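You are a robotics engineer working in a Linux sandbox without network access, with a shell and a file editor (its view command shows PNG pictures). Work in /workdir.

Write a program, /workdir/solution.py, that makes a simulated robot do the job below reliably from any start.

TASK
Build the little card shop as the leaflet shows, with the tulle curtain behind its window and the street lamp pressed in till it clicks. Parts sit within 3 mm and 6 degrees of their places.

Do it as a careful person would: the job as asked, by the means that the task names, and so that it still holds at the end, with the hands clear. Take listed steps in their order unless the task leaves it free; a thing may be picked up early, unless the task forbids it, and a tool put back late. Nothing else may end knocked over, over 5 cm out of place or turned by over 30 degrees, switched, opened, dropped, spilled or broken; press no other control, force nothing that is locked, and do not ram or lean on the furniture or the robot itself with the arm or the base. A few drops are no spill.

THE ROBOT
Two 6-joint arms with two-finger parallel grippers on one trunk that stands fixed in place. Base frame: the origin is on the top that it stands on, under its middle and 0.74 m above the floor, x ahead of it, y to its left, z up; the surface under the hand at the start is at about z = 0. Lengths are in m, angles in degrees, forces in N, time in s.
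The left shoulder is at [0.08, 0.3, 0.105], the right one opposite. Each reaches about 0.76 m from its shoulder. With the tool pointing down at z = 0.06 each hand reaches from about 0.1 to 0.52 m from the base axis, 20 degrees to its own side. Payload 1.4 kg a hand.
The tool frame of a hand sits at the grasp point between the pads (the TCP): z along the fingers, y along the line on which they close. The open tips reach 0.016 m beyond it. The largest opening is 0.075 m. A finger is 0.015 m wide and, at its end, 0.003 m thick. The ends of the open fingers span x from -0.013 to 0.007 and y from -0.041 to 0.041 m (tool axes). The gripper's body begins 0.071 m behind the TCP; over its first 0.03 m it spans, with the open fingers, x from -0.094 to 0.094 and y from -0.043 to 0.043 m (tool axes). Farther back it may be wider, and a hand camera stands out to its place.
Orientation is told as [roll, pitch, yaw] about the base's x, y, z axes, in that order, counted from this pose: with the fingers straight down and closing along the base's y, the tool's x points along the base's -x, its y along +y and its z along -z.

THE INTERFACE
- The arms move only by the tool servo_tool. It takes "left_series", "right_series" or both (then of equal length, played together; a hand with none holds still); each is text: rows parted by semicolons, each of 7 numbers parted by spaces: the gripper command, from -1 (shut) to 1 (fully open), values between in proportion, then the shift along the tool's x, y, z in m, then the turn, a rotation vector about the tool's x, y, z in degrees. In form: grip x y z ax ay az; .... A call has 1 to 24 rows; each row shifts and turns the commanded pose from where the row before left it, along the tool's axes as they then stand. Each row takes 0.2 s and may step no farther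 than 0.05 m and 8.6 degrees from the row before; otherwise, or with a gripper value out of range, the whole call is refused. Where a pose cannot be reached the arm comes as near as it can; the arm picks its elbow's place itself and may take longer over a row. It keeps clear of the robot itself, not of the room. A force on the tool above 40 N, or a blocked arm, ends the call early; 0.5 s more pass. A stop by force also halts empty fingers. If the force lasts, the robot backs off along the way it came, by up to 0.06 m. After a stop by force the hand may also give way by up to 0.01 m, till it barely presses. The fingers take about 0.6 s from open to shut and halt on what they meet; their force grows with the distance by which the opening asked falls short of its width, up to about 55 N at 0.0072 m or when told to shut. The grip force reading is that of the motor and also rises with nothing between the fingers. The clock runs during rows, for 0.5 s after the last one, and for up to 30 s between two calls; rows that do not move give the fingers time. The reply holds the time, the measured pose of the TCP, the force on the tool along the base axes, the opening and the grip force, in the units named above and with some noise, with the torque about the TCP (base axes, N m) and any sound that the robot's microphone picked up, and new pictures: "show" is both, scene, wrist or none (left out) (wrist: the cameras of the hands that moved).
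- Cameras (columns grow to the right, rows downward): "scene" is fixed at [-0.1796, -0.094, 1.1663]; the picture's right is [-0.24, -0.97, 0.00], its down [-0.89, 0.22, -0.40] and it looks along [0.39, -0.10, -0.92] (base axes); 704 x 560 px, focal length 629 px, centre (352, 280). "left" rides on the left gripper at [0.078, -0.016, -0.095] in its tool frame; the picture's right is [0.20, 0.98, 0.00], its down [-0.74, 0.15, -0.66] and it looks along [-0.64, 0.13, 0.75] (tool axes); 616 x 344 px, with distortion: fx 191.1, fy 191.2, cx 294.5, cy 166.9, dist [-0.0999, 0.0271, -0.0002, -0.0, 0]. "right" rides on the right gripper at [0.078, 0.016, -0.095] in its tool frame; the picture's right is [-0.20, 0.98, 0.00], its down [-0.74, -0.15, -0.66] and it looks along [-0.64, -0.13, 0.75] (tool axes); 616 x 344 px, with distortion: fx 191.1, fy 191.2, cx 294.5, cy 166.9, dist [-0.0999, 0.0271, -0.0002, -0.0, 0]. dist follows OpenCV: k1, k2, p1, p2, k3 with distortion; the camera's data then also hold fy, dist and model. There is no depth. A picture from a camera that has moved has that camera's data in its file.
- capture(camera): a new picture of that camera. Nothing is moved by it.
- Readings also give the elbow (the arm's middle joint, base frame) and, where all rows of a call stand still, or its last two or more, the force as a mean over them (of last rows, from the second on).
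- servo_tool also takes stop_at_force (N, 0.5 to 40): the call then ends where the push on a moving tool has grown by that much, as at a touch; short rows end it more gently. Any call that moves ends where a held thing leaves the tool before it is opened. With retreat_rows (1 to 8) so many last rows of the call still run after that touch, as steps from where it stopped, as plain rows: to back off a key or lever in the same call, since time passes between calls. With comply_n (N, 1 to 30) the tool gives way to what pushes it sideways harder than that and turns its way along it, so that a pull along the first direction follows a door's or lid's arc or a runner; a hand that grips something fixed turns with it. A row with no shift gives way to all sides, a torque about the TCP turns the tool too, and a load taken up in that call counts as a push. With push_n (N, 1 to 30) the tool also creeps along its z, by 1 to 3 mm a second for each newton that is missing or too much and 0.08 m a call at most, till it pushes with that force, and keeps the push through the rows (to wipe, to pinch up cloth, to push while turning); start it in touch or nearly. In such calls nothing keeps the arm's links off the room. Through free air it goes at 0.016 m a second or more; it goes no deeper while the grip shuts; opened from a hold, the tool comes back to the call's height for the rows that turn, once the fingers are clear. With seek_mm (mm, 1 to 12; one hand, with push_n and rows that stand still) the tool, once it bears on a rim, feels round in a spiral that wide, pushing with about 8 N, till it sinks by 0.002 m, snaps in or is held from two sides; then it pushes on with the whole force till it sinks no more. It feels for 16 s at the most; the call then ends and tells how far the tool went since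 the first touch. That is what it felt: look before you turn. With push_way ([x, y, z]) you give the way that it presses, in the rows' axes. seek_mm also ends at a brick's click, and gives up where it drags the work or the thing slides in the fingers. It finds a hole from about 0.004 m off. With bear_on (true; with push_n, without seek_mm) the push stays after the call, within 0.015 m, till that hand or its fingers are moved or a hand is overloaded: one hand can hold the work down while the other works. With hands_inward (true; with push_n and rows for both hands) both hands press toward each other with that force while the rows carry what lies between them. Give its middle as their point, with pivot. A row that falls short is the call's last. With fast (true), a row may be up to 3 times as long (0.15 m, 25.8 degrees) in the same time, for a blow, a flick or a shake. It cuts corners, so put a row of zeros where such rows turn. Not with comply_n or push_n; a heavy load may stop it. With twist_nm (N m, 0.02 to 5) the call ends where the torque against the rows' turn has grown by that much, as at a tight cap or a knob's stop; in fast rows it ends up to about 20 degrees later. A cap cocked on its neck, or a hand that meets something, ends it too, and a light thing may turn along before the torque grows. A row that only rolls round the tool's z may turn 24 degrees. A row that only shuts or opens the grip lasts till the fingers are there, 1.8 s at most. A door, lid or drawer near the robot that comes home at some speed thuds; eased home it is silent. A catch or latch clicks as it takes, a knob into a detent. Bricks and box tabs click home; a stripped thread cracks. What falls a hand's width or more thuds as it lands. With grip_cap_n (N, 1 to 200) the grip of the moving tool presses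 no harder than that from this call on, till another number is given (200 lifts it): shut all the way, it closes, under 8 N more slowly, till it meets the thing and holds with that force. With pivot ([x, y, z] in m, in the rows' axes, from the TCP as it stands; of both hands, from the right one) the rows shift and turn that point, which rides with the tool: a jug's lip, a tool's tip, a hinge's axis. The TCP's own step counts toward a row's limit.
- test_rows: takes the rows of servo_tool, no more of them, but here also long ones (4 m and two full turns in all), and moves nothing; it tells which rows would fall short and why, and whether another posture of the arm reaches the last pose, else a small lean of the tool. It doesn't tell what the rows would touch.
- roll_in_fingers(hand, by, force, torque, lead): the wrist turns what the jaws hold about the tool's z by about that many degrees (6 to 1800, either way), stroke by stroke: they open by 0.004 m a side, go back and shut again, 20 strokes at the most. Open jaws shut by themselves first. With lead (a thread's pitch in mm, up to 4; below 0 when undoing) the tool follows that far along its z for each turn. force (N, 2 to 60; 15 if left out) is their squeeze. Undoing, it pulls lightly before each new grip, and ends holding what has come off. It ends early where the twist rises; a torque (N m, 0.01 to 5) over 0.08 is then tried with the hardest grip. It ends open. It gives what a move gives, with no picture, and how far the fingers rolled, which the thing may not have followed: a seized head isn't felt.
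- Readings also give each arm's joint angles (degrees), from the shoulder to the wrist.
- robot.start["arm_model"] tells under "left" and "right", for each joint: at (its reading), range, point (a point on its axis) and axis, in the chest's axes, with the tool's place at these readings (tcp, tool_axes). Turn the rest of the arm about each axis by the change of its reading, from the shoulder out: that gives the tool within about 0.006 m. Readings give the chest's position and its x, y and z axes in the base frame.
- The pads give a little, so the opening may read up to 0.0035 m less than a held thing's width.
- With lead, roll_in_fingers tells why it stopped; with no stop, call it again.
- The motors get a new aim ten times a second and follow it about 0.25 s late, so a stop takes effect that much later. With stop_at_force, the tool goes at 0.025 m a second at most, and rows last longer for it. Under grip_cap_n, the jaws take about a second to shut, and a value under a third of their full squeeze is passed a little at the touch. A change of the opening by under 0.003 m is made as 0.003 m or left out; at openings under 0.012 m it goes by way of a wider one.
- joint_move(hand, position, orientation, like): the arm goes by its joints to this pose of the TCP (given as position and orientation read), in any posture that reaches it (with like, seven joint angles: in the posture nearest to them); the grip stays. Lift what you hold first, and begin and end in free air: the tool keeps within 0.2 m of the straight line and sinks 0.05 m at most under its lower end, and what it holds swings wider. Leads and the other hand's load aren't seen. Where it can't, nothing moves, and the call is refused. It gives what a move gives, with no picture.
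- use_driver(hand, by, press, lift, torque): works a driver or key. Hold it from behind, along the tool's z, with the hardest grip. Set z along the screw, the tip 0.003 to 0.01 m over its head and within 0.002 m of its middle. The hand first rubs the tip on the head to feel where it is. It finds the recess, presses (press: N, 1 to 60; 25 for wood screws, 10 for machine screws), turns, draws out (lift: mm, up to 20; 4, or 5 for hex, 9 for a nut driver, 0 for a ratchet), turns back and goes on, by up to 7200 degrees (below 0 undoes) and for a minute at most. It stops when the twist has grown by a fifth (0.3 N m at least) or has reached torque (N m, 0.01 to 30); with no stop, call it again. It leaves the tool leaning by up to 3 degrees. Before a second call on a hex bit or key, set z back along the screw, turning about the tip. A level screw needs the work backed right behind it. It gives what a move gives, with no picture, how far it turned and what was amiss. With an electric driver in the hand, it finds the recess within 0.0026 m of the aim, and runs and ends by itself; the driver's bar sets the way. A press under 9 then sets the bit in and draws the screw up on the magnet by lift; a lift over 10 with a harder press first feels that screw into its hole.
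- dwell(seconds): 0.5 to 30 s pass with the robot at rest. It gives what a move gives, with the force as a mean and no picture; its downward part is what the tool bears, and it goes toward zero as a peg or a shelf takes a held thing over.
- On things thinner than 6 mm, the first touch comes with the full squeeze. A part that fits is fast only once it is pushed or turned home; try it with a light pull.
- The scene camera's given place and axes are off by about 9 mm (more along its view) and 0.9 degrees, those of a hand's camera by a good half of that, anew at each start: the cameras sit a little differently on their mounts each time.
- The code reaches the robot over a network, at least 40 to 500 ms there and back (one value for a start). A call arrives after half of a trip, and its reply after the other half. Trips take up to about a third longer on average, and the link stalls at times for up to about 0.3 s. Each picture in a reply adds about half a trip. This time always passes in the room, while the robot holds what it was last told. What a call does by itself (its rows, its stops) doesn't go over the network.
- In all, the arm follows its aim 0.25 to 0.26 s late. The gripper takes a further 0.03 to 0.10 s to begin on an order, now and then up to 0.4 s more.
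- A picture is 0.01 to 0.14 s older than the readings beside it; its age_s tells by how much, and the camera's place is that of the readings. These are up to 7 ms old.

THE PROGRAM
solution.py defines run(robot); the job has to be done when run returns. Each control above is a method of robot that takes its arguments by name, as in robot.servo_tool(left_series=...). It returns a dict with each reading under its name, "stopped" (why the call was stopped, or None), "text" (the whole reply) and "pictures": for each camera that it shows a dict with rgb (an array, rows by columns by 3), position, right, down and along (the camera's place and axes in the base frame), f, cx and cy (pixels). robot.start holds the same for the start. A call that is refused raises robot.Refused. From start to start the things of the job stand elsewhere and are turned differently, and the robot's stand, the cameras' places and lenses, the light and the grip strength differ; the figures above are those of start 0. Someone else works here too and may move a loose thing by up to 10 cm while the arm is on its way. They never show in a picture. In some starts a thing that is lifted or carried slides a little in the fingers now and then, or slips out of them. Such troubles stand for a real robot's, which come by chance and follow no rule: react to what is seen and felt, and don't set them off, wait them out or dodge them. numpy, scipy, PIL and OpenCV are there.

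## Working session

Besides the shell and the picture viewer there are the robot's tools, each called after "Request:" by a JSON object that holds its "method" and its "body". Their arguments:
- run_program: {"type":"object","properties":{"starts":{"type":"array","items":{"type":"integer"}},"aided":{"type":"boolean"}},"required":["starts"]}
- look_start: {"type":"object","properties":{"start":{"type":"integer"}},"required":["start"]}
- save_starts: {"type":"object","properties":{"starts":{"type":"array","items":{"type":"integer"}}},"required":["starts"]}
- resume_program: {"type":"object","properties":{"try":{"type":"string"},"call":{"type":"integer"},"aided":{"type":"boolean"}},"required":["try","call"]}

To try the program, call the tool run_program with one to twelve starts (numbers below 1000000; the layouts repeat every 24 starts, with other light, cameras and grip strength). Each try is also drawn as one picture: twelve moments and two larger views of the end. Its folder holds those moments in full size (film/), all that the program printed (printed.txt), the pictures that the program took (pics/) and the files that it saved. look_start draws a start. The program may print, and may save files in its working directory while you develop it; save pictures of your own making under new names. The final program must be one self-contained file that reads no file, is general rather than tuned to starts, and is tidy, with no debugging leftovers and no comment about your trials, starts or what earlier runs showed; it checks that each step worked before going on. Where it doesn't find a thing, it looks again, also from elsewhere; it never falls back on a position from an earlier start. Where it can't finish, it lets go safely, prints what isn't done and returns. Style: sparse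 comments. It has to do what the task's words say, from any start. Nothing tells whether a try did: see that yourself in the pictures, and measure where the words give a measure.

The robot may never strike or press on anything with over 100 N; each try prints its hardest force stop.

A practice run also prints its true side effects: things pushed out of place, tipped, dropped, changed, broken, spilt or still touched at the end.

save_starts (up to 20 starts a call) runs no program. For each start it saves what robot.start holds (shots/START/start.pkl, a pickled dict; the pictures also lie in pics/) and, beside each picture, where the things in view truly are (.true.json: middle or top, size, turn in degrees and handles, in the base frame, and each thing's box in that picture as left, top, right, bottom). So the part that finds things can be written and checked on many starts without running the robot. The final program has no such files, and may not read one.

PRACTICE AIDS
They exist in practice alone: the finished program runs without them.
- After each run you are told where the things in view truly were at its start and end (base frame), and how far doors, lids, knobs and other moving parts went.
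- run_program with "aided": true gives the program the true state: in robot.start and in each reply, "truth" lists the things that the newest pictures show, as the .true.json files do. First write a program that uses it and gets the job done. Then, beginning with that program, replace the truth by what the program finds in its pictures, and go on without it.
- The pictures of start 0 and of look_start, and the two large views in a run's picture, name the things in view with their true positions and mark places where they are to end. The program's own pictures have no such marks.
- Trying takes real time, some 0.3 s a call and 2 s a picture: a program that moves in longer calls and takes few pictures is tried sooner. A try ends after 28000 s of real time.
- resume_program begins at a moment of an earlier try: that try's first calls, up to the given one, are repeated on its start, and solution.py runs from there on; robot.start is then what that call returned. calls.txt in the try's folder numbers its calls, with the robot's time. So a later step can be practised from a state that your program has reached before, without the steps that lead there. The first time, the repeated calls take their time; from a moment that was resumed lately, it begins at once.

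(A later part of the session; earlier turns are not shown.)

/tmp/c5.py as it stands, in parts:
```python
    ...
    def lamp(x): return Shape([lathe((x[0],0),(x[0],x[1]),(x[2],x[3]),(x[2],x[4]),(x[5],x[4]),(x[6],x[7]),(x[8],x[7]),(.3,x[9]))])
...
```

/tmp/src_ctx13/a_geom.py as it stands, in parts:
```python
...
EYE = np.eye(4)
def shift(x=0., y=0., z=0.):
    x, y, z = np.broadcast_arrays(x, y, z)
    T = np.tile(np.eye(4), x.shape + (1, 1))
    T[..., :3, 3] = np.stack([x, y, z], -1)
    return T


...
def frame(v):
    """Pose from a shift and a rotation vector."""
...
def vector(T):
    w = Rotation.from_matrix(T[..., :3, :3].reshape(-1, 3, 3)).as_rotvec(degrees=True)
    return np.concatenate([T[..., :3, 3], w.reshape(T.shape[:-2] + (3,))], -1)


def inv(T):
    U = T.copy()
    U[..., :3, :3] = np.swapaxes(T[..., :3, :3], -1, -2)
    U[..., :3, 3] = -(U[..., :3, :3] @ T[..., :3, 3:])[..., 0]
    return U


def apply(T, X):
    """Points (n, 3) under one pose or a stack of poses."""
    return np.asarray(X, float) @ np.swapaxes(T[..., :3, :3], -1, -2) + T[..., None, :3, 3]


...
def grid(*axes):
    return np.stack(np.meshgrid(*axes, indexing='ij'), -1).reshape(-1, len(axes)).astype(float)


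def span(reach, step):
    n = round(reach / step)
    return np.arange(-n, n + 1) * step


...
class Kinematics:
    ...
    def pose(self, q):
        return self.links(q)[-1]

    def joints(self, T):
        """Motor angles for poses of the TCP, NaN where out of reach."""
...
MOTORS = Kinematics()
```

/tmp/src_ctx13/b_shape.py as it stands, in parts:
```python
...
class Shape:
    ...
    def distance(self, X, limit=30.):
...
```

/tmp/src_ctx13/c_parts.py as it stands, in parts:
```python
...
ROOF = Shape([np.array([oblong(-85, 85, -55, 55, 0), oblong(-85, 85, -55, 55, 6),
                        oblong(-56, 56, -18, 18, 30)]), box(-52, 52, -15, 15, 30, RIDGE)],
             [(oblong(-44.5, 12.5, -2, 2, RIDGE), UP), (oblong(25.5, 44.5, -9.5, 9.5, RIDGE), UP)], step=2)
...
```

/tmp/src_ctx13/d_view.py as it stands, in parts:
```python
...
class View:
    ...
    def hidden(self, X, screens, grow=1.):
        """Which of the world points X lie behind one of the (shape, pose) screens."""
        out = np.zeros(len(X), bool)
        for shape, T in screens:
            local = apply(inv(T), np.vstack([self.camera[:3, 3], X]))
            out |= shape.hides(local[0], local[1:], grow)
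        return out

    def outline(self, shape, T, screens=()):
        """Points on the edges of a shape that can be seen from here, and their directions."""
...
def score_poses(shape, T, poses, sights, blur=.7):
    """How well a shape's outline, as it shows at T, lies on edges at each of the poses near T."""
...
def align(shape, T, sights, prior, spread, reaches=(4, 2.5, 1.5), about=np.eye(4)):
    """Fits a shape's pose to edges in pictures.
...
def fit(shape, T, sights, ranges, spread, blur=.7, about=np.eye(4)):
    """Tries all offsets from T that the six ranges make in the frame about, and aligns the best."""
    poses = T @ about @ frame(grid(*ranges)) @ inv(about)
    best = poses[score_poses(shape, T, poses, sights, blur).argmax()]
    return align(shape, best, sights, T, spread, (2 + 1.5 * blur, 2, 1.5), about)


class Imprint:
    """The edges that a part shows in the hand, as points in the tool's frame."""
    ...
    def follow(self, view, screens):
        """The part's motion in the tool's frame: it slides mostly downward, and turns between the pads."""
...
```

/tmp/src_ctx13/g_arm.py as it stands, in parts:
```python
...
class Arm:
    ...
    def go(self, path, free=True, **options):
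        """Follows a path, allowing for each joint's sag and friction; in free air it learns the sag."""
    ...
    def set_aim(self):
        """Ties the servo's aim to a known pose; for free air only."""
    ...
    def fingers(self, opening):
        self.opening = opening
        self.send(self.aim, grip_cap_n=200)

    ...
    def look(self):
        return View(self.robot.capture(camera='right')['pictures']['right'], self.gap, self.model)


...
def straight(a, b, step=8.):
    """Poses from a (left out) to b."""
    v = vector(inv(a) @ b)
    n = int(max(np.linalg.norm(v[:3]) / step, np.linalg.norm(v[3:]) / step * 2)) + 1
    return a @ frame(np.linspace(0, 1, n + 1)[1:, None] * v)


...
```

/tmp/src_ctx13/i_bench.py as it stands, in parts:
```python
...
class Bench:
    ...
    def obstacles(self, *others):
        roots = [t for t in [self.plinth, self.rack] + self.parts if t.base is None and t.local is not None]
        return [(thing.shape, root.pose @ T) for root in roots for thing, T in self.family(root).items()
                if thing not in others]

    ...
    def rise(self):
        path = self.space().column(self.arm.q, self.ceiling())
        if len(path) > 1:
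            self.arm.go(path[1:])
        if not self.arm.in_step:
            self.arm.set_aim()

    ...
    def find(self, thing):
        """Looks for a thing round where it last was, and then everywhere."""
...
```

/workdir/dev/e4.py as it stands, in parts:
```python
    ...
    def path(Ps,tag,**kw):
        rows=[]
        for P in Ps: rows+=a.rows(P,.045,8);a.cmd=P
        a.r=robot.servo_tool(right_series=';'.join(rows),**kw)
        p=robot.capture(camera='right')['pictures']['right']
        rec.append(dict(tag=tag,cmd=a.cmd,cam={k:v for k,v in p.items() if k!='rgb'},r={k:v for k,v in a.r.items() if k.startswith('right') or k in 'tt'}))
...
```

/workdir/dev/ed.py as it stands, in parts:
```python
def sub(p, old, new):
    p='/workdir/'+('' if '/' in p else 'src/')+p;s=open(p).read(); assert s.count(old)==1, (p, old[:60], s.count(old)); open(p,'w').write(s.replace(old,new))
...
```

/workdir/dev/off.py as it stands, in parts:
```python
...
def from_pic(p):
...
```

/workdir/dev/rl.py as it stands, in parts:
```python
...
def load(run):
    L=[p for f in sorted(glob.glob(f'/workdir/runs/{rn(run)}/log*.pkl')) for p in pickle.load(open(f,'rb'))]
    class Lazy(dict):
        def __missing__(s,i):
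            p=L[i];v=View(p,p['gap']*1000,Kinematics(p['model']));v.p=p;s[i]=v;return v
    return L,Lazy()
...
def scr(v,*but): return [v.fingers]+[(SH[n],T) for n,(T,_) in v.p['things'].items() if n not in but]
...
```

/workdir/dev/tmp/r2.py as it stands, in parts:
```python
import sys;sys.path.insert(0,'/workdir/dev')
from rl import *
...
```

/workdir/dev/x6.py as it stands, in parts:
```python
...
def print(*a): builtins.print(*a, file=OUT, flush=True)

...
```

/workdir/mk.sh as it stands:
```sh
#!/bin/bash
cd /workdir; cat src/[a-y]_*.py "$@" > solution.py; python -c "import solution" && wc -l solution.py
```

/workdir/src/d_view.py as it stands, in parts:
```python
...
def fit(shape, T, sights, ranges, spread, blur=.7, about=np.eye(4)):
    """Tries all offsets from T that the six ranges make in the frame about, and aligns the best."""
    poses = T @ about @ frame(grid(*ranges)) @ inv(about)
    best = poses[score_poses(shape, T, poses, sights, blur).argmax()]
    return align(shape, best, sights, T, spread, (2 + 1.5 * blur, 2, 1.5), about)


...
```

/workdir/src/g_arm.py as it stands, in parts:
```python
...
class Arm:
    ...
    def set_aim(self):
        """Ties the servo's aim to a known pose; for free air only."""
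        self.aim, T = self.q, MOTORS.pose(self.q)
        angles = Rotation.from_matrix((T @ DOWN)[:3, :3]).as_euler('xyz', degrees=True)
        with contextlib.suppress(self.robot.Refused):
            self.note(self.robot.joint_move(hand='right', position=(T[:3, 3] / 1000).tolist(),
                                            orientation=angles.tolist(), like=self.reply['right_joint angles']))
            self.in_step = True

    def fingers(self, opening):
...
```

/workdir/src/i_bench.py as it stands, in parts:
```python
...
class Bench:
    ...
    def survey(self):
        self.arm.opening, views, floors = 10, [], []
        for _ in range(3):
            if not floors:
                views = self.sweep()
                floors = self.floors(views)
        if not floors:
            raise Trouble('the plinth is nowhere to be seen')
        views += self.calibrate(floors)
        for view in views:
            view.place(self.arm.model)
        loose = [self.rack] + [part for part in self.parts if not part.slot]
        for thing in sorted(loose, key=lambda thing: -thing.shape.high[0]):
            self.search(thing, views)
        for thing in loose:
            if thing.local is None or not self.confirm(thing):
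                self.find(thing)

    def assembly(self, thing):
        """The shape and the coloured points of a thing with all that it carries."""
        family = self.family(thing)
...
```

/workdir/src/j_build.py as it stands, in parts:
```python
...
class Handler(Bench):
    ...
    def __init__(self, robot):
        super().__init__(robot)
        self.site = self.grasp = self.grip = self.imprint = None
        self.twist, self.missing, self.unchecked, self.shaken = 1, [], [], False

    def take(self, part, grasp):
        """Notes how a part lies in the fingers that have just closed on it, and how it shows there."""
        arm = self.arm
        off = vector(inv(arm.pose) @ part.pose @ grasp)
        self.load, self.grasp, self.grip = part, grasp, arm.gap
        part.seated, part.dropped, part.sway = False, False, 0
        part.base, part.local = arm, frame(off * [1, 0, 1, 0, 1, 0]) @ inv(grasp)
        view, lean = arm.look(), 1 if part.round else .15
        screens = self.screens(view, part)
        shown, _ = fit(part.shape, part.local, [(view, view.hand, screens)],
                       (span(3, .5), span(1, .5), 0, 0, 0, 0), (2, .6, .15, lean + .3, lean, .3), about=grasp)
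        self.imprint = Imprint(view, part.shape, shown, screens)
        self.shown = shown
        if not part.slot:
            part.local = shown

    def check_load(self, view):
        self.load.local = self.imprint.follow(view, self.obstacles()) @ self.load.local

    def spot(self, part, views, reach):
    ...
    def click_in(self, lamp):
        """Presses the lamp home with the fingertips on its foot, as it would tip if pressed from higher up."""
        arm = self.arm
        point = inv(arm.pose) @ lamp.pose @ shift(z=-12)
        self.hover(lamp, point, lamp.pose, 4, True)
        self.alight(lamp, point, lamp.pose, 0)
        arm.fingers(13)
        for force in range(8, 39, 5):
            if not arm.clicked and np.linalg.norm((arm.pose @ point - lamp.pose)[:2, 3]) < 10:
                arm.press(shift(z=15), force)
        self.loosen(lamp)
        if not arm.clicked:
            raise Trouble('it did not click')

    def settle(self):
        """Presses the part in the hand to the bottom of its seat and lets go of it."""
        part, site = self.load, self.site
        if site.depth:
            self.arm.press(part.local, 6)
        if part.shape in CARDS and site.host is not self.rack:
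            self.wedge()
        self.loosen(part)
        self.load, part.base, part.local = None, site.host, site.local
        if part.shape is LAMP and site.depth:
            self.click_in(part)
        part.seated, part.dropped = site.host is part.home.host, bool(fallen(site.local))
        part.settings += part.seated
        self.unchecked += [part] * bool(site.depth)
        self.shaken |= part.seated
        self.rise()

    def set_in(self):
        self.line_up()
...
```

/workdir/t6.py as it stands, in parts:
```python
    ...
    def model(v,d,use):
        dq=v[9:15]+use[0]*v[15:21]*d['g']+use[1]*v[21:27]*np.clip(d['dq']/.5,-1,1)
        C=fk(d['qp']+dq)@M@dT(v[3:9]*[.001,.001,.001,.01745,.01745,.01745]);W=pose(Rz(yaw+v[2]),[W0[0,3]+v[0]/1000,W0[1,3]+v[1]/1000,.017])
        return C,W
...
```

View /tmp/o.png

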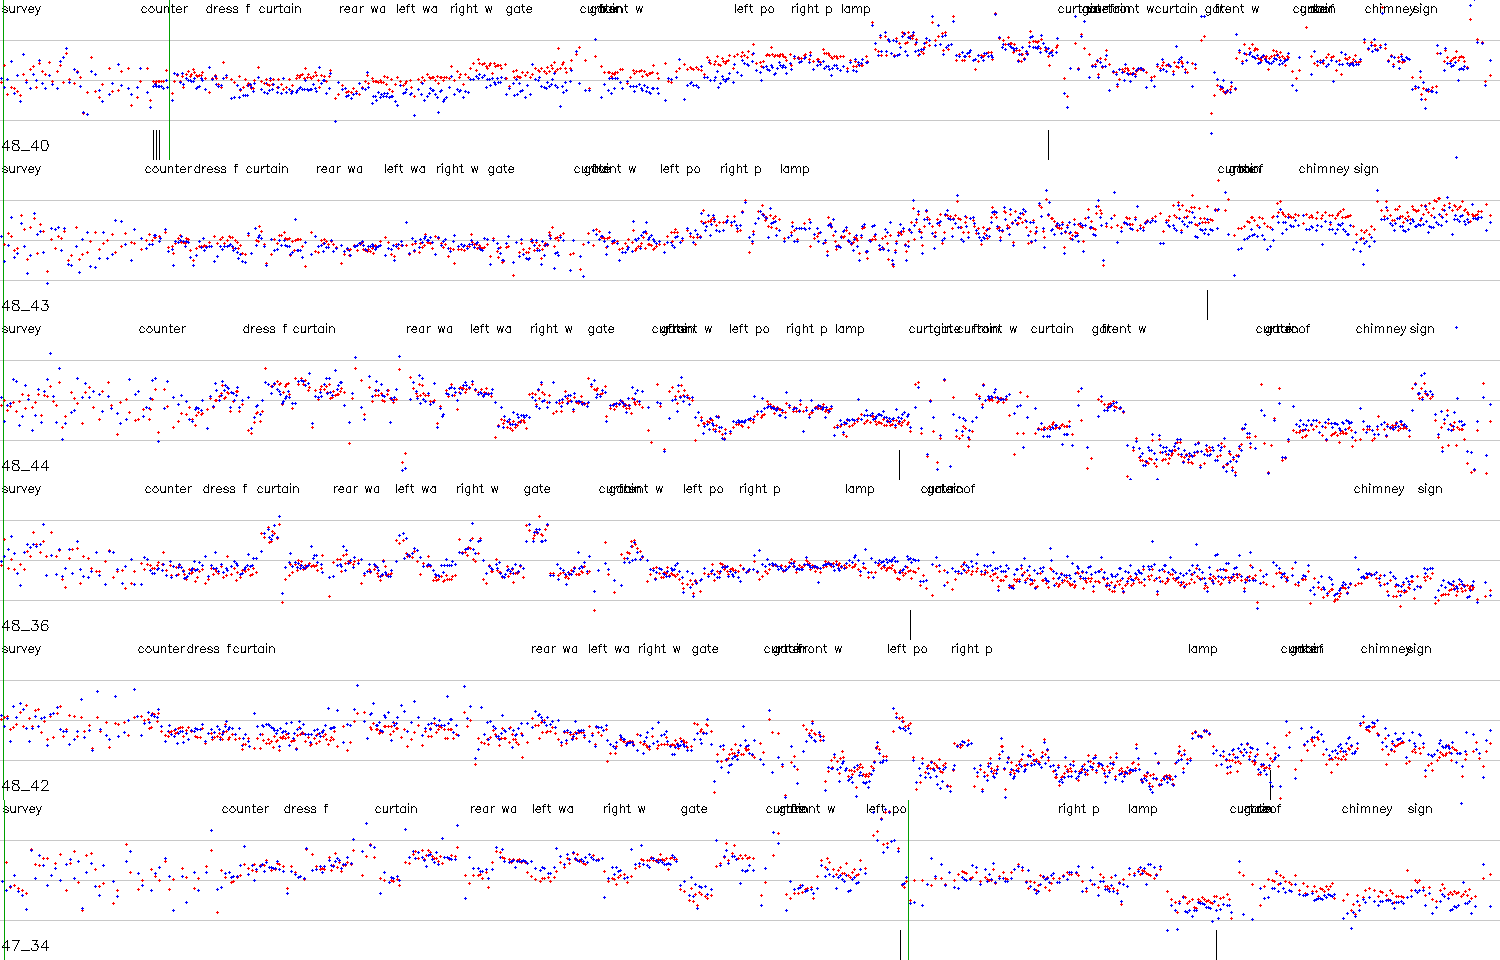

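```bash
cd /workdir && grep -n -A8 '^== roof' runs/048_start36/dev.txt | cut -c1-150 | head -9; python - <<'E'
import sys;sys.path.insert(0,'/workdir/dev')
from rl import *
np.set_printoptions(precision=2,suppress=True,linewidth=200)
L,V=load('48_36')
idx=[i for i,p in enumerate(L) if p['tag']=='roof'][:8]
for i in idx:
    v=V[i];T,loc=v.p['things']['roof']
    U,s=fit(ROOF,T,[(v,EYE,scr(v,'roof'))],(span(12,1),span(3,1),span(4,2),0,0,0),(9,3,3,1,1,1))
    U0,s0=align(ROOF,T,[(v,EYE,scr(v,'roof'))],T,(.01,)*6)
    U1,s1=fit(ROOF,T,[(v,EYE,scr(v,'roof'))],(span(12,1),span(3,1),0,0,0,0),(9,3,.15,.15,.15,1))
    print(i,loc is not None,v.q.round(0),'now %.2f'%s0,'free %.2f'%s,vector(inv(T)@U),'flat %.2f'%s1,vector(inv(T)@U1))
E
```

```text
165:== roof cost 0.8 tilt -20 [ 0.  0. 47.] to [  0.  20. 101.] pic 144 call 594
166-   locate roof 144 0.69 [ 406.66 -672.38    1.25   82.64]
167-   locate roof 145 0.54 [ 408.09 -672.48    1.45   82.55]
168-   take [ 4.48 -0.19 -0.13  0.31 -0.42  0.57] [ 4.48 -0.19 -0.13  0.31 -0.42  0.57]
169-   gap 29.3 force 59 call 607
170-   lower -4 [-0.32 -2.19  4.16 -0.72  0.16  0.33] F [2.3, -1.1, 5.8]
171-   lower 20 [-0.65 -3.06 18.82  0.01 -0.08 -0.09] F [-1.4, 0.0, -1.9]
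172-   lower -4 [-0.01 -0.33  4.43 -1.1   0.38  0.24] F [1.2, -1.5, 6.3]
173-   lower 20 [ 0.16 -0.14 21.42  0.03 -0.17  0.21] F [-1.8, -0.9, -1.6]
143 False [-14.  -1.  95.  82. 106.  71.] now 0.73 free 0.73 [ 0.29  0.76 -0.3  -0.06 -0.13 -0.03] flat 0.74 [ 0.47  0.94 -0.   -0.01 -0.   -0.06]
144 False [-46.  53.  23.  86. 103.  54.] now 0.21 free 0.68 [ 7.74  0.94  0.99 -0.13 -0.07  0.85] flat 0.69 [ 7.1   1.1   0.13 -0.04  0.08  0.93]
145 False [-45.  58.  28.  84. 103.  54.] now 0.29 free 0.75 [ 0.09 -1.48  0.24 -0.08 -0.02 -0.06] flat 0.75 [ 0.03 -1.46  0.14 -0.07 -0.01 -0.05]
146 True [-46.  54.  42.  74. 103.  54.] now 0.25 free 0.70 [-6.37  0.74 -1.5   0.03  0.19 -0.75] flat 0.66 [-6.23  0.58 -0.94  0.05  0.42 -0.65]
147 True [-45.  44.  29.  84. 103.  54.] now 0.26 free 0.76 [-8.42 -0.41 -0.44  0.01 -0.1  -0.03] flat 0.76 [-8.42 -0.43 -0.32  0.02 -0.03 -0.02]
148 True [-15.  -2.  95.  81. 106.  69.] now 0.35 free 0.68 [-8.59  0.39 -0.37  0.04 -0.16 -0.09] flat 0.68 [-8.59  0.37 -0.24  0.06 -0.08 -0.09]
149 True [-15.  -2.  98.  79. 105.  69.] now 0.39 free 0.70 [-8.76  0.26 -0.29  0.11 -0.09 -0.03] flat 0.69 [-8.75  0.24 -0.21  0.11 -0.04 -0.03]
150 True [-15.  -3. 101.  76. 106.  69.] now 0.43 free 0.71 [-8.35  0.14 -0.28  0.03 -0.07  0.06] flat 0.70 [-8.34  0.14 -0.19  0.04 -0.02  0.07]
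```

```bash
cd /workdir && cat > dev/tmp/t1.py <<'E'
import sys;sys.path.insert(0,'/workdir/dev')
from rl import *
from multiprocessing import Pool
np.set_printoptions(precision=1,suppress=True,linewidth=200)
def one(d):
    L,V=load(d);out=[]
    for i in range(1,len(L)):
        for n,(T,loc) in L[i]['things'].items():
            if loc is not None and n in L[i-1]['things'] and L[i-1]['things'][n][1] is None:
                v=V[i];part=KIT[n];lean=1 if part.round else .15;g=inv(loc);r=[]
                for reach in (3,9):
                    U,s=fit(part.shape,loc,[(v,v.hand,scr(v,n))],(span(reach,.5),span(1,.5),0,0,0,0),(2,.6,.15,lean+.3,lean,.3),about=g)
                    r.append((s,vector(U@g)[0]))
                out.append((d,n,i,r))
    return out
runs=['48_%d'%s for s in (36,40,42,43,44,45)]+['47_34','47_35']+['43_%d'%s for s in range(30,42)]
R=sum(Pool(6).map(one,runs),[])
by={}
for d,n,i,r in R:
    by.setdefault(n,[]).append(r[0][0])
    if abs(r[0][1]-r[1][1])>.7: print(d,n,i,np.round(r,2).tolist())
for n,s in by.items(): print(n,len(s),np.percentile(s,[0,10,50]).round(2).tolist())
E
python dev/tmp/t1.py; nproc
```

```text
48_36 roof 146 [[0.4, 2.83], [0.47, 5.17]]
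48_40 front wall 103 [[0.66, -1.05], [0.52, 3.57]]
48_42 rear wall 100 [[0.48, -0.24], [0.46, -4.93]]
48_42 right pot 158 [[0.0, -3.0], [0.0, -9.0]]
48_44 front wall 166 [[0.65, -3.53], [0.46, 3.89]]
48_45 rear wall 67 [[0.46, -0.34], [0.47, -4.71]]
43_35 rear wall 78 [[0.51, -3.18], [0.54, -8.0]]
43_36 curtain 70 [[0.68, 0.52], [0.65, -1.02]]
43_36 front wall 139 [[0.45, 1.69], [0.4, -8.9]]
43_37 curtain 114 [[0.0, 0.0], [0.0, -9.0]]
43_38 rear wall 67 [[0.38, -1.92], [0.41, -6.58]]
43_39 rear wall 77 [[0.43, -0.13], [0.5, -4.43]]
43_40 rear wall 65 [[0.45, 0.17], [0.42, -9.22]]
43_41 rear wall 65 [[0.49, 0.76], [0.54, -8.6]]
43_41 roof 160 [[0.21, -0.35], [0.22, -6.85]]
counter 19 [0.54, 0.6, 0.71]
dress form 19 [0.45, 0.5, 0.53]
curtain 45 [0.0, 0.62, 0.76]
rear wall 19 [0.38, 0.42, 0.49]
left wall 19 [0.41, 0.45, 0.51]
right wall 19 [0.45, 0.5, 0.57]
gate 19 [0.4, 0.41, 0.46]
front wall 26 [0.19, 0.47, 0.63]
left pot 20 [0.44, 0.52, 0.62]
right pot 17 [0.0, 0.47, 0.6]
lamp 28 [0.59, 0.61, 0.71]
roof 18 [0.21, 0.54, 0.73]
chimney 15 [0.7, 0.73, 0.8]
sign 17 [0.45, 0.5, 0.64]
2
```

```bash
cd /workdir && python - <<'E'
import sys;sys.path.insert(0,'/workdir/dev')
from rl import *
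ims=[]
for run,n,i in (('48_42','right pot',158),('43_37','curtain',114),('43_41','roof',160)):
    L,V=load(run);v=V[i];T=v.p['things'][n][0]
    p,_=v.outline(SH[n],T,[]);X=apply(T,p)
    print(run,len(p),[(m,v.hidden(X,[(SH[m],U)]).mean().round(2), SH[m].distance(apply(inv(U),[v.camera[:3,3]])).round(1)) for m,(U,_) in v.p['things'].items() if m!=n and v.hidden(X,[(SH[m],U)]).mean()>.05],v.hidden(X,[v.fingers]).mean(),v.q.round())
    ims.append(v.rgb[...,::-1].astype(np.uint8))
cv2.imwrite('/tmp/o.png',np.hstack(ims))
E
cat src/b_shape.py | sed -n 40,112p
```

```text
48_42 136 [('rear wall', np.float64(1.0), array([29.3]))] 0.41911764705882354 [ -3.  30.  89.  65.  90. -20.]
43_37 334 [('plinth', np.float64(0.28), array([30.])), ('right wall', np.float64(0.6), array([30.]))] 0.45808383233532934 [-20. -11. 122.  63.  86. -15.]
43_41 608 [] 0.20888157894736842 [-48.  54.  42.  73. 102.  52.]
            faces = np.concatenate([-cap, sides, cap])
            edges.append(np.concatenate([rings, beside, faces[:-1], faces[1:]], -1))
            edges.append(np.concatenate([rings[:-1], rings[1:], np.roll(sides, 1, 1), sides], -1))
            for low, high, n in zip(rings, rings[1:], sides):
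                if (high[0] - low[0]) @ axis > .01:
                    n, corners = np.vstack([n, -axis, axis]), np.vstack([low, high])
                    middle = corners.mean(0)
                    self.pieces.append((n, (corners @ n.T).max(0), middle,
                                        np.linalg.norm(corners - middle, axis=1).max()))
        for outline, normal in marks:
            n = np.tile(normal, (len(outline), 1))
            edges.append(np.hstack([outline, np.roll(outline, -1, 0), n, n]))
        marked = sum(len(outline) for outline, _ in marks)
        a, b, n1, n2 = np.split(np.vstack([e.reshape(-1, 12) for e in edges]), 4, 1)
        sharp = ((n1 * n2).sum(1) < .8) | (np.arange(len(a)) >= len(a) - marked)
        length = np.linalg.norm(b - a, axis=1)
        count = np.ceil(length / step).astype(int)
        k = np.repeat(np.arange(len(a)), count)
        t = np.concatenate([(np.arange(c) + .5) / max(c, 1) for c in count])
        self.points = a[k] + (b - a)[k] * t[:, None]
        self.along = (b - a)[k] / count[k, None]
        self.normals, self.sharp = np.stack([n1[k], n2[k]]), sharp[k]
        self.corners = np.vstack([rings.reshape(-1, 3) for rings in lofts])
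        self.low, self.high = self.corners.min(0), self.corners.max(0)
        solid = np.vstack([self.corners, self.points[k < len(a) - marked]])
        self.hull = solid[np.unique(np.round(solid / 4), axis=0, return_index=True)[1]]

    def depth(self, eye, X, grow):
        """How far along the sight lines from the eye to X the shape is met, as a share of them."""
        ray = X - eye
        length = np.linalg.norm(ray, axis=1)
        ray, met = ray / length[:, None], length.copy()
        for n, d, middle, radius in self.pieces:
            ahead = np.clip(ray @ (middle - eye), 0, length)
            k = np.flatnonzero(np.linalg.norm(eye + ray * ahead[:, None] - middle, axis=1)
                               < radius + 2 * abs(grow))
            rate = ray[k] @ n.T + 1e-12
            t = (d + grow - n @ eye) / rate
            enter = np.where(rate < 0, t, 0).max(1)
            met[k] = np.where(enter < np.minimum(np.where(rate > 0, t, 1e9).min(1), met[k]), enter, met[k])
        return met / length

    def hides(self, eye, X, grow):
        return self.depth(eye, X, grow) < 1

    def distance(self, X, limit=30.):
        out = np.full(X.shape[:-1], limit)
        near = ((X > self.low - limit) & (X < self.high + limit)).all(-1)
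        if near.any():
            X = X[near].T
            out[near] = np.min([(n @ X - d[:, None]).max(0) for n, d, _, _ in self.pieces], 0)
        return np.minimum(out, limit)


def joined(placed):
    """One shape from (shape, pose) pairs."""
    if len(placed) == 1:
        return placed[0][0]
    return Shape([apply(T, rings) for shape, T in placed for rings in shape.lofts],
                 [(apply(T, outline), T[:3, :3] @ n) for shape, T in placed for outline, n in shape.marks], step=3)


def separation(shape, poses, obstacles):
    """Least distance between a shape at each of the poses and the (shape, pose) obstacles."""
    out = np.full(len(poses), 30.)
    for other, T in obstacles:
        local = inv(T) @ poses
        corners = apply(local, shape.corners)
        near = np.flatnonzero(((corners.max(1) > other.low - 30) & (corners.min(1) < other.high + 30)).all(1))
        for k in (near[i:i + 40] for i in range(0, len(near), 40)):
            out[k] = np.min([out[k], other.distance(apply(local[k], shape.hull)).min(1),
                             shape.distance(apply(inv(local[k]), other.hull)).min(1)], 0)
    return out
```

View /tmp/o.png

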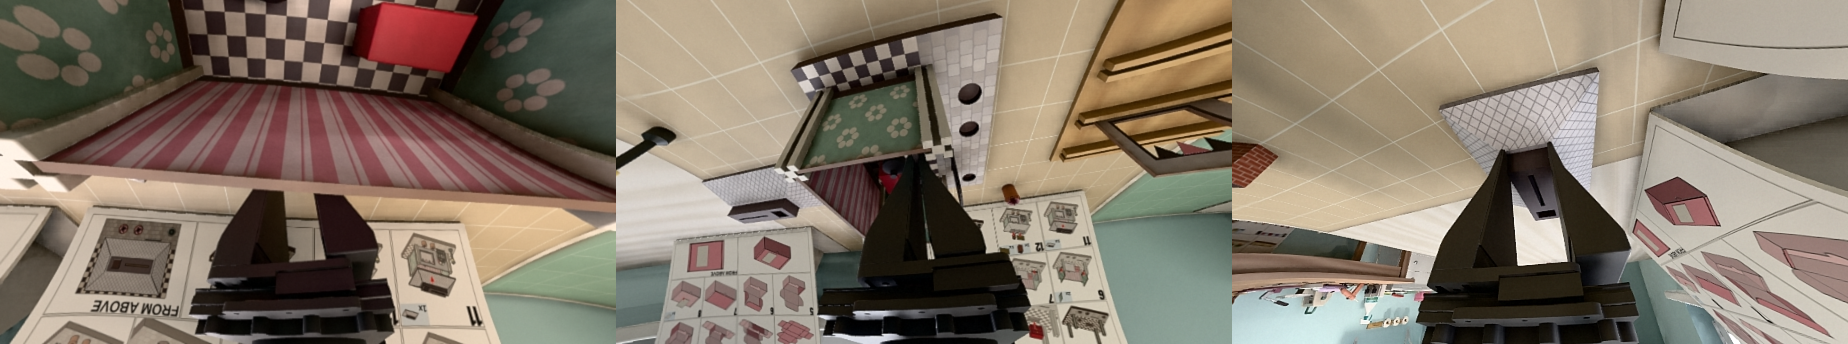

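```bash
cd /workdir/dev && cat ed.py && cat > /tmp/e.py <<'E'
from ed import *
sub('j_build','''        view, lean = arm.look(), 1 if part.round else .15
        screens = self.screens(view, part)
        shown, _ = fit(part.shape, part.local, [(view, view.hand, screens)],
                       (span(3, .5), span(1, .5), 0, 0, 0, 0), (2, .6, .15, lean + .3, lean, .3), about=grasp)
        self.imprint = Imprint(view, part.shape, shown, screens)
        self.shown = shown
        if not part.slot:
            part.local = shown

    def check_load(self, view):
        self.load.local = self.imprint.follow(view, self.obstacles()) @ self.load.local
''','''        self.regard(arm.look())

    def regard(self, view):
        """Fits the part in the hand to a picture, and notes how it shows there."""
        part, lean, screens = self.load, 1 if self.load.round else .15, self.screens(view, self.load)
        ranges, spread = (span(3, .5), span(1, .5), 0, 0, 0, 0), (2, .6, .15, lean + .3, lean, .3)
        if part.shape is ROOF:
            ranges, spread = (span(9, 1), span(1, 1), span(4, 1), 0, 0, 0), (4, .6, 1.5, .45, .2, .4)
        shown, support = fit(part.shape, part.local, [(view, view.hand, screens)], ranges, spread, about=self.grasp)
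        self.imprint, self.unseen = Imprint(view, part.shape, shown, screens), support < .35
        self.shown = shown
        if not (part.slot or self.unseen):
            part.local = shown

    def check_load(self, view):
        self.load.local = self.imprint.follow(view, self.obstacles()) @ self.load.local
        if self.unseen:
            self.regard(view)
''')
sub('j_build','''"""Notes how a part lies in the fingers that have just closed on it, and how it shows there."""''','''"""Notes how a part lies in the fingers that have just closed on it."""''')
sub('j_build','''self.twist, self.missing, self.unchecked, self.shaken = 1, [], [], False''','''self.twist, self.missing, self.unchecked = 1, [], []
        self.shaken = self.unseen = False''')
sub('j_build','''        for _ in range(3):
            if np.linalg.norm((arm.pose - goal)[:3, 3]) > 2:
                arm.go(way, stop_at_force=15)
''','''        for within in (0, 2, 2.5, 3, 3.5, 4):
            if np.linalg.norm((arm.pose - goal)[:3, 3]) > within:
                arm.go(way, stop_at_force=15)
''')
sub('j_build','''        arm.fingers(13)
''','''        arm.fingers(13)
        touch = shift(z=lamp.pose[2, 3] + 31 - arm.pose[2, 3]) @ arm.pose
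        arm.go(arm.model.joints(straight(arm.pose, touch, 3)), free=False)
''')
sub('j_build','''        self.shaken |= part.seated
        self.rise()
''','''        self.shaken |= part.seated
        self.rise()
        self.arm.set_aim()
''')
sub('g_arm','''        """Ties the servo's aim to a known pose; for free air only."""
        self.aim, T = self.q, MOTORS.pose(self.q)
''','''        """Ties the servo's aim, which creeps over many rows, to a known pose; for free air only."""
        aim = self.q - self.sag
        T = MOTORS.pose(aim)
''')
sub('g_arm','''            self.in_step = True
''','''            self.aim, self.in_step = aim, True
''')
sub('i_bench','''                self.find(thing)

    def assembly''','''                self.find(thing)
        self.arm.set_aim()

    def assembly''')
sub('d_view','''    poses = T @ about @ frame(grid(*ranges)) @ inv(about)
    best = poses[score_poses(shape, T, poses, sights, blur).argmax()]
''','''    offsets = grid(*ranges)
    poses = T @ about @ frame(offsets) @ inv(about)
    best = poses[(score_poses(shape, T, poses, sights, blur) - 1e-6 * np.abs(offsets).sum(1)).argmax()]
''')
E
PYTHONPATH=. python /tmp/e.py; cd ..; ./mk.sh dev/hook.py dev/x6.py; python - <<'E'
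import sys;sys.path.insert(0,'/workdir/dev')
from off import *
np.set_printoptions(precision=2,suppress=True,linewidth=200)
for d in ['48_%d'%s for s in (36,40,42,43,44,45)]+['47_34','47_35']+['43_%d'%s for s in range(30,42)]:
    L,V=load(d)
    for i in range(1,len(L)):
        if L[i]['things'].get('roof',(0,None))[1] is not None and L[i-1]['things']['roof'][1] is None:
            b=from_pic(L[i]);b.grasp=inv(b.load.local);b.regard(V[i])
            v=V[min(i+2,len(L)-1)];U,s=fit(ROOF,b.load.local,[(v,v.hand,scr(v,'roof'))],(span(12,1),span(1,1),span(4,2),0,0,0),(9,3,3,1,1,1))
            print(d,b.unseen,'vs old',vector(inv(L[i+1]['things']['roof'][1])@b.load.local),'later free %.2f'%s,vector(inv(b.load.local)@U))
E
```

```text
def sub(p, old, new):
    p='/workdir/'+('' if '/' in p else 'src/')+p;s=open(p).read(); assert s.count(old)==1, (p, old[:60], s.count(old)); open(p,'w').write(s.replace(old,new))
def between(p, a, b, new):
    p='/workdir/'+('' if '/' in p else 'src/')+p;s=open(p).read(); i=s.index(a); j=s.index(b, i) if b else len(s); open(p,'w').write(s[:i]+new+s[j:])
2166 solution.pyTraceback (most recent call last):
  File "/tmp/e.py", line 2, in <module>
    sub('j_build','''        view, lean = arm.look(), 1 if part.round else .15
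    ~~~^^^^^^^^^^^^^^^^^^^^^^^^^^^^^^^^^^^^^^^^^^^^^^^^^^^^^^^^^^^^^^^^^^^^^^^
            screens = self.screens(view, part)
            ^^^^^^^^^^^^^^^^^^^^^^^^^^^^^^^^^^
    ...<26 lines>...
                self.regard(view)
                ^^^^^^^^^^^^^^^^^
    ''')
    ^^^^
  File "/workdir/dev/ed.py", line 2, in sub
    p='/workdir/'+('' if '/' in p else 'src/')+p;s=open(p).read(); assert s.count(old)==1, (p, old[:60], s.count(old)); open(p,'w').write(s.replace(old,new))
                                                   ~~~~^^^
FileNotFoundError: [Errno 2] No such file or directory: '/workdir/src/j_build'
Traceback (most recent call last):
  File "<stdin>", line 8, in <module>
AttributeError: 'Builder' object has no attribute 'regard'
```

```bash
cd /workdir/dev && sed -i "s#else 'src/')+p;#else 'src/')+p+('' if p.endswith('.py') else '.py');#" ed.py && PYTHONPATH=. python /tmp/e.py; cd ..; ./mk.sh dev/hook.py dev/x6.py; cat > dev/tmp/t2.py <<'E'
import sys;sys.path.insert(0,'/workdir/dev')
from off import *
np.set_printoptions(precision=1,suppress=True,linewidth=200)
for d in ['48_%d'%s for s in (36,40,42,43,44,45)]+['47_34','47_35']+['43_%d'%s for s in range(30,42)]:
    L,V=load(d)
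    for i in range(1,len(L)):
        if L[i]['things'].get('roof',(0,None))[1] is not None and L[i-1]['things']['roof'][1] is None:
            b=from_pic(L[i]);b.grasp=inv(b.load.local);b.regard(V[i])
            v=V[min(i+2,len(L)-1)];U,s=fit(ROOF,b.load.local,[(v,v.hand,scr(v,'roof'))],(span(12,1),span(1,1),span(4,2),0,0,0),(9,3,3,1,1,1))
            print(d,b.unseen,'vs old',vector(inv(L[i+1]['things']['roof'][1])@b.load.local),'later free %.2f'%s,vector(inv(b.load.local)@U))
E
python dev/tmp/t2.py
```

```text
2180 solution.py
48_36 False vs old [-8.6  0.1 -0.5 -0.1 -0.2 -0.1] later free 0.68 [ 0.1 -0.   0.1  0.  -0.1  0. ]
48_36 False vs old [ 0.   0.   0.2 -0.  -0.   0. ] later free 0.72 [-0.   0.1 -0.   0.1 -0.   0. ]
48_40 False vs old [-0.   0.   0.1 -0.  -0.   0. ] later free 0.77 [-0.1  0.   0.   0.   0.   0. ]
48_42 False vs old [-0.  -0.   0.1 -0.  -0.  -0. ] later free 0.78 [-0.   0.   0.1 -0.   0.  -0. ]
48_43 False vs old [ 0.  0. -0.  0. -0. -0.] later free 0.73 [-0.  0.  0.  0.  0. -0.]
48_44 False vs old [-0.   0.   0.1 -0.  -0.  -0. ] later free 0.72 [ 0.   0.   0.   0.1 -0.  -0. ]
48_45 False vs old [ 0. -0. -0.  0.  0. -0.] later free 0.47 [ 0.4  0.4 -2.9  0.4  0.9  0.2]
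47_34 False vs old [ 0.   0.   0.2 -0.  -0.1 -0. ] later free 0.67 [ 0.   0.   0.1  0.  -0.1 -0. ]
47_35 False vs old [ 0.3 -0.1  0.5  0.1  0.3  0. ] later free 0.77 [ 0.1 -0.1  0.  -0.  -0.   0.1]
43_30 False vs old [ 0.  -0.   0.1  0.   0.  -0. ] later free 0.77 [-0.  -0.  -0.1 -0.  -0.   0. ]
43_31 False vs old [-0.1  0.   0.2 -0.  -0.  -0. ] later free 0.77 [-0.  0. -0. -0.  0. -0.]
43_32 False vs old [ 0. -0. -0.  0.  0.  0.] later free 0.77 [ 0.3  0.1 -5.5  0.2 -0.8 -0.1]
43_33 False vs old [-0.  -0.   0.1  0.   0.  -0. ] later free 0.79 [-0.  -0.   0.1 -0.   0.1 -0. ]
43_36 False vs old [ 0.  -0.   0.1  0.   0.  -0. ] later free 0.69 [ 0.1  0.   0.   0.  -0.1  0.1]
43_37 False vs old [ 0.  -0.   0.1  0.   0.  -0. ] later free 0.78 [ 0.1 -0.   0.1 -0.  -0.   0. ]
43_39 False vs old [-0.   0.   0.2 -0.  -0.   0. ] later free 0.78 [ 0.  0. -0.  0. -0. -0.]
43_41 True vs old [-0.4 -0.  -0.1  0.3  0.  -0.5] later free 0.28 [-6.3  0.   0.4 -0.5 -1.3  0.5]
43_41 False vs old [-0.1  0.1  0.5 -0.  -0.1  0. ] later free 0.76 [-0.  0. -0.  0.  0.  0.]
```

Request:
{"method": "run_program", "body": {"starts": [46,47,59], "aided": true}}

```text
start 46: the program ran to its end; ended at 1164 s after 793 calls; force stops 0; side effects: none; picture: runs/049_start46/film.png
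truly, at the start (base frame, m): shop plinth middle [0.349, -0.503, 0.051], turned -67.0 degrees; striped rear wall middle [0.443, -0.27, 0.048], turned -91.0 degrees; short side wall middle [0.331, -0.229, 0.048], turned -91.0 degrees; shop front wall middle [0.387, -0.269, 0.048], turned -91.0 degrees; tulle curtain middle [0.218, -0.307, 0.045], turned -91.0 degrees; arched gate middle [0.218, -0.217, 0.04], turned -91.0 degrees; little dress form middle [0.173, -0.736, 0.035], turned 47.0 degrees; little shop counter middle [0.014, -0.796, 0.017], turned 36.0 degrees; little rose pot middle [0.107, -0.539, 0.016], turned 146.0 degrees; little rose pot middle [0.316, -0.863, 0.016], turned -178.0 degrees; lattice roof middle [0.361, -0.741, 0.023], turned -92.0 degrees; roof sign middle [0.274, -0.223, 0.024], turned -91.0 degrees; brick chimney middle [0.244, -0.685, 0.017], turned 101.0 degrees; little street lamp middle [0.146, -0.829, 0.038], turned 77.0 degrees; slotted panel stand middle [0.329, -0.269, 0.009], turned -91.0 degrees; pink house page middle [0.37, 0.415, 0.005], turned -88.0 degrees
truly, at the end (base frame, m): shop plinth middle [0.337, -0.503, 0.051], turned -63.0 degrees; striped rear wall middle [0.393, -0.476, 0.058], turned 117.0 degrees; short side wall middle [0.387, -0.559, 0.058], turned 27.0 degrees; short side wall middle [0.323, -0.43, 0.058], turned -154.0 degrees; shop front wall middle [0.317, -0.513, 0.058], turned -63.0 degrees; tulle curtain middle [0.337, -0.533, 0.047], turned 117.0 degrees; arched gate middle [0.28, -0.489, 0.042], turned 117.0 degrees; little dress form middle [0.361, -0.52, 0.043], turned -52.0 degrees; little shop counter middle [0.353, -0.457, 0.025], turned 117.0 degrees; little rose pot middle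 [0.306, -0.571, 0.024], turned 83.0 degrees; little rose pot middle [0.293, -0.539, 0.025], turned -99.0 degrees; lattice roof middle [0.361, -0.741, 0.023], turned -92.0 degrees; roof sign middle [0.271, -0.223, 0.024], turned -91.0 degrees; brick chimney middle [0.244, -0.685, 0.017], turned 101.0 degrees; little street lamp middle [0.223, -0.475, 0.017], turned 46.0 degrees; pink house page middle [0.37, 0.415, 0.005], turned -88.0 degrees

start 47: the program ran to its end; ended at 1304 s after 736 calls; force stops 0; side effects: none; picture: runs/049_start47/film.png
truly, at the start (base frame, m): shop plinth middle [0.155, -0.528, 0.051], turned -172.0 degrees; striped rear wall middle [0.388, -0.267, 0.048], turned -87.0 degrees; short side wall middle [0.222, -0.314, 0.048], turned -87.0 degrees; short side wall middle [0.274, -0.232, 0.048], turned -87.0 degrees; shop front wall middle [0.332, -0.269, 0.048], turned -87.0 degrees; tulle curtain middle [0.166, -0.317, 0.045], turned -87.0 degrees; arched gate middle [0.16, -0.227, 0.04], turned -87.0 degrees; little dress form middle [0.053, -0.827, 0.035], turned 86.0 degrees; little shop counter middle [0.199, -0.827, 0.017], turned 60.0 degrees; little rose pot middle [0.363, -0.438, 0.016], turned 54.0 degrees; little rose pot middle [0.087, -0.754, 0.016], turned -105.0 degrees; lattice roof middle [0.38, -0.658, 0.023], turned -65.0 degrees; roof sign middle [0.216, -0.23, 0.024], turned -87.0 degrees; brick chimney middle [0.213, -0.75, 0.017], turned -115.0 degrees; little street lamp middle [0.26, -0.851, 0.038], turned 119.0 degrees; pink house page middle [0.37, 0.415, 0.005], turned -88.0 degrees
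truly, at the end (base frame, m): shop plinth middle [0.228, -0.478, 0.051], turned -172.0 degrees; short side wall middle [0.159, -0.508, 0.058], turned -82.0 degrees; arched gate middle [0.259, -0.435, 0.042], turned -170.0 degrees; little rose pot middle [0.174, -0.427, 0.024], turned 95.0 degrees; little rose pot middle [0.213, -0.422, 0.024], turned -36.0 degrees; lattice roof middle [0.231, -0.498, 0.118], turned -171.0 degrees; roof sign middle [0.246, -0.495, 0.149], turned -170.0 degrees; brick chimney middle [0.196, -0.504, 0.148], turned -80.0 degrees; little street lamp middle [0.298, -0.407, 0.046], turned -7.0 degrees; pink house page middle [0.37, 0.415, 0.005], turned -88.0 degrees; scrapbook leaflet middle [0.579, 0.28, 0.133], turned -90.0 degrees; blue house page middle [0.37, 0.145, 0.005], turned -92.0 degrees; back cover middle [0.23, 0.28, 0.035], turned -90.0 degrees; slotted panel stand middle [0.273, -0.272, 0.009], turned -87.0 degrees; tulle curtain leaf middle [0.218, 0.46, 0.007], turned -92.0 degrees; shop-front cover middle [0.218, 0.1, 0.006], turned -88.0 degrees

start 59: the program ran to its end; ended at 1180 s after 645 calls; force stops 0; side effects: none; picture: runs/049_start59/film.png
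truly, at the start (base frame, m): shop plinth middle [0.132, -0.477, 0.051], turned -176.0 degrees; striped rear wall middle [0.425, -0.223, 0.048], turned -100.0 degrees; short side wall middle [0.253, -0.233, 0.048], turned -100.0 degrees; short side wall middle [0.322, -0.164, 0.048], turned -100.0 degrees; shop front wall middle [0.37, -0.213, 0.048], turned -100.0 degrees; tulle curtain middle [0.198, -0.223, 0.045], turned -100.0 degrees; arched gate middle [0.212, -0.134, 0.04], turned -100.0 degrees; little dress form middle [0.324, -0.545, 0.035], turned 112.0 degrees; little shop counter middle [0.377, -0.6, 0.017], turned 103.0 degrees; little rose pot middle [0.399, -0.4, 0.016], turned -37.0 degrees; little rose pot middle [0.069, -0.646, 0.016], turned 105.0 degrees; lattice roof middle [0.388, -0.728, 0.023], turned -176.0 degrees; roof sign middle [0.267, -0.149, 0.024], turned -100.0 degrees; brick chimney middle [0.313, -0.429, 0.017], turned -14.0 degrees; little street lamp middle [0.206, -0.692, 0.038], turned 98.0 degrees; blue house page middle [0.37, 0.245, 0.005], turned -92.0 degrees
truly, at the end (base frame, m): shop plinth middle [0.066, -0.499, 0.051], turned -178.0 degrees; striped rear wall middle [0.069, -0.561, 0.058], turned -178.0 degrees; short side wall middle [-0.004, -0.521, 0.058], turned 92.0 degrees; short side wall middle [0.139, -0.516, 0.058], turned 92.0 degrees; shop front wall middle [0.065, -0.477, 0.058], turned -178.0 degrees; tulle curtain middle [0.04, -0.489, 0.047], turned 2.0 degrees; arched gate middle [0.146, -0.437, 0.018], turned -88.0 degrees; little dress form middle [0.024, -0.536, 0.035], turned -98.0 degrees; little shop counter middle [0.101, -0.528, 0.027], turned 2.0 degrees; little rose pot middle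 [0.014, -0.446, 0.026], turned 9.0 degrees; little rose pot middle [0.054, -0.446, 0.025], turned -73.0 degrees; lattice roof middle [0.388, -0.728, 0.023], turned -176.0 degrees; roof sign middle [0.267, -0.149, 0.024], turned -100.0 degrees; little street lamp middle [0.094, -0.447, 0.026], turned -79.0 degrees; blue house page middle [0.37, 0.245, 0.005], turned -92.0 degrees; scrapbook leaflet middle [0.579, 0.38, 0.133], turned -90.0 degrees
```

```bash
cd /workdir && python dev/sum.py 49; grep -n -A30 '^== lamp' runs/049_start46/dev.txt | cut -c1-150 | head -60
```

```text
start46 rear wall x5 | left pot x15 | T:lamp: stopped in row 1 (right hand): the held thing left the tool; the commanded pose is | !'heard: pop'] | T:lamp: the fingers did not close on it. | Stopping: the lamp could not be set in. | Not done: lamp, roof, chimney, sign. | t 1163.6 MB 379 cpu 101
start47 right pot x4 | The shop is built. | t 1303.1 MB 377 cpu 91
start59 slid front wall[ 0. -0.25 2. ] | T:lamp: stopped in row 1 (right hand): the held thing left the tool; the commanded pose is | !'heard: pop'] | T:lamp: the plinth is not where it was. | T:lamp: the fingers did not close on it. | Stopping: the lamp could not be set in. | Not done: lamp, roof, chimney, sign. | t 1179.9 MB 379 cpu 112
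180:== lamp cost 2.4 tilt 10 [ 0.  0. 23.] to [-80. -60.  16.] pic 132 call 685
181-   locate lamp 132 0.79 [ 150.97 -822.52    0.59   -0.  ]
182-   locate lamp 133 0.82 [ 150.74 -822.69    0.56   -0.  ]
183-   take [-2.13 -0.03  3.34  0.06  0.33 -0.  ] [-2.13 -0.03  3.34  0.06  0.33 -0.  ]
184-   gap 16.3 force 55 call 698
185-   plinth [ 350.47 -493.35   -0.08  -65.98] [ 74.   271.67 119.63  60.     7.29]
186-   plinth [ 351.09 -494.91   -0.18  -66.05] [ 51.   161.68  89.67  36.    11.03]
187-   plinth [ 350.76 -494.81   -0.08  -66.13] [ 51.   124.96  63.81  32.    10.14]
188-   lower -2 [-0.42 -0.05 -0.17  0.26  0.08 -0.28] F [-0.8, -1.0, 4.7]
189-   press 6 [-1.87  0.89 -1.03  0.52  0.32 -0.36] F [-1.8, 2.0, 9.4]
190-   press 8 [ -0.31   0.72  29.89 177.37 -24.43  14.32] F [0.0, 0.3, 9.6]
191-   !! call 722 None ['heard: snap']
192-   press 13 [ -1.67   0.89  27.92 177.58 -24.77  13.91] F [1.0, -0.9, 14.5]
193-   !! call 724 stopped in row 1 (right hand): the held thing left the tool; the commanded pose is now the measured one ['stopped in row 1 (right h
194-Trouble with the lamp: stopped in row 1 (right hand): the held thing left the tool; the commanded pose is now the measured one.
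195- recover 724 139
196-   !! call 726 None ['heard: pop']
197:== lamp cost 9.1 tilt 5 [ 0.  0. 63.] to [  96. -618.    0.] pic 139 call 727
198-   plinth [ 338.76 -494.86   -0.04  -62.59] 0.6
199-   plinth [ 338.15 -495.72    0.    -62.87] [ 52.   132.8   54.55  27.     4.47]
200-Trouble with the lamp: the fingers did not close on it.
201- recover 735 141
202:== lamp cost 9.2 tilt -10 [ 0.  0. 63.] to [  96. -618.    0.] pic 141 call 738
203-   plinth [ 338.1  -494.72   -0.44  -62.68] 0.69
204-   plinth [ 337.7  -496.3    -0.18  -62.91] 0.71
205-Trouble with the lamp: the fingers did not close on it.
206- recover 748 143
207:== lamp cost 9.2 tilt 5 [ 0.  0. 63.] to [  96. -618.    0.] pic 143 call 751
208-   plinth [ 338.62 -495.72   -0.1   -62.85] [ 65.   211.03 106.26  50.     6.36]
209-   plinth [ 338.11 -496.15   -0.02  -62.87] [ 68.   159.43 106.77  50.     6.39]
210-Trouble with the lamp: the fingers did not close on it.
211- recover 758 145
212:== lamp cost 9.3 tilt -5 [ 0.  0. 63.] to [  96. -618.    0.] pic 145 call 761
213-   plinth [ 338.42 -494.75   -0.14  -62.69] [ 42.   182.55  82.54  26.     7.66]
214-   plinth [ 338.32 -494.92   -0.75  -62.74] [ 44.   136.19  46.97  26.     5.82]
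215-Trouble with the lamp: the fingers did not close on it.
216- recover 768 147
217:== lamp cost 9.3 tilt 10 [ 0.  0. 63.] to [  96. -618.    0.] pic 147 call 771
218-   plinth [ 337.5  -494.89   -0.19  -62.89] [ 70.   140.41  69.57  54.     7.16]
219-   plinth [ 337.76 -495.17   -0.55  -62.84] [ 64.   202.31  87.86  48.     6.63]
220-Trouble with the lamp: the fingers did not close on it.
221- recover 778 149
222:== lamp cost 9.3 tilt 15 [ 0.  0. 63.] to [  96. -618.    0.] pic 149 call 781
223-   plinth [ 337.76 -496.06    0.13  -63.01] [ 60.   111.71  82.73  44.     5.26]
224-   plinth [ 339.15 -495.29   -0.31  -62.61] 0.75
225-Trouble with the lamp: the fingers did not close on it.
226-Stopping: the lamp could not be set in.
227-Not done: lamp, roof, chimney, sign.
228-t 1163.6 MB 379 cpu 101
```

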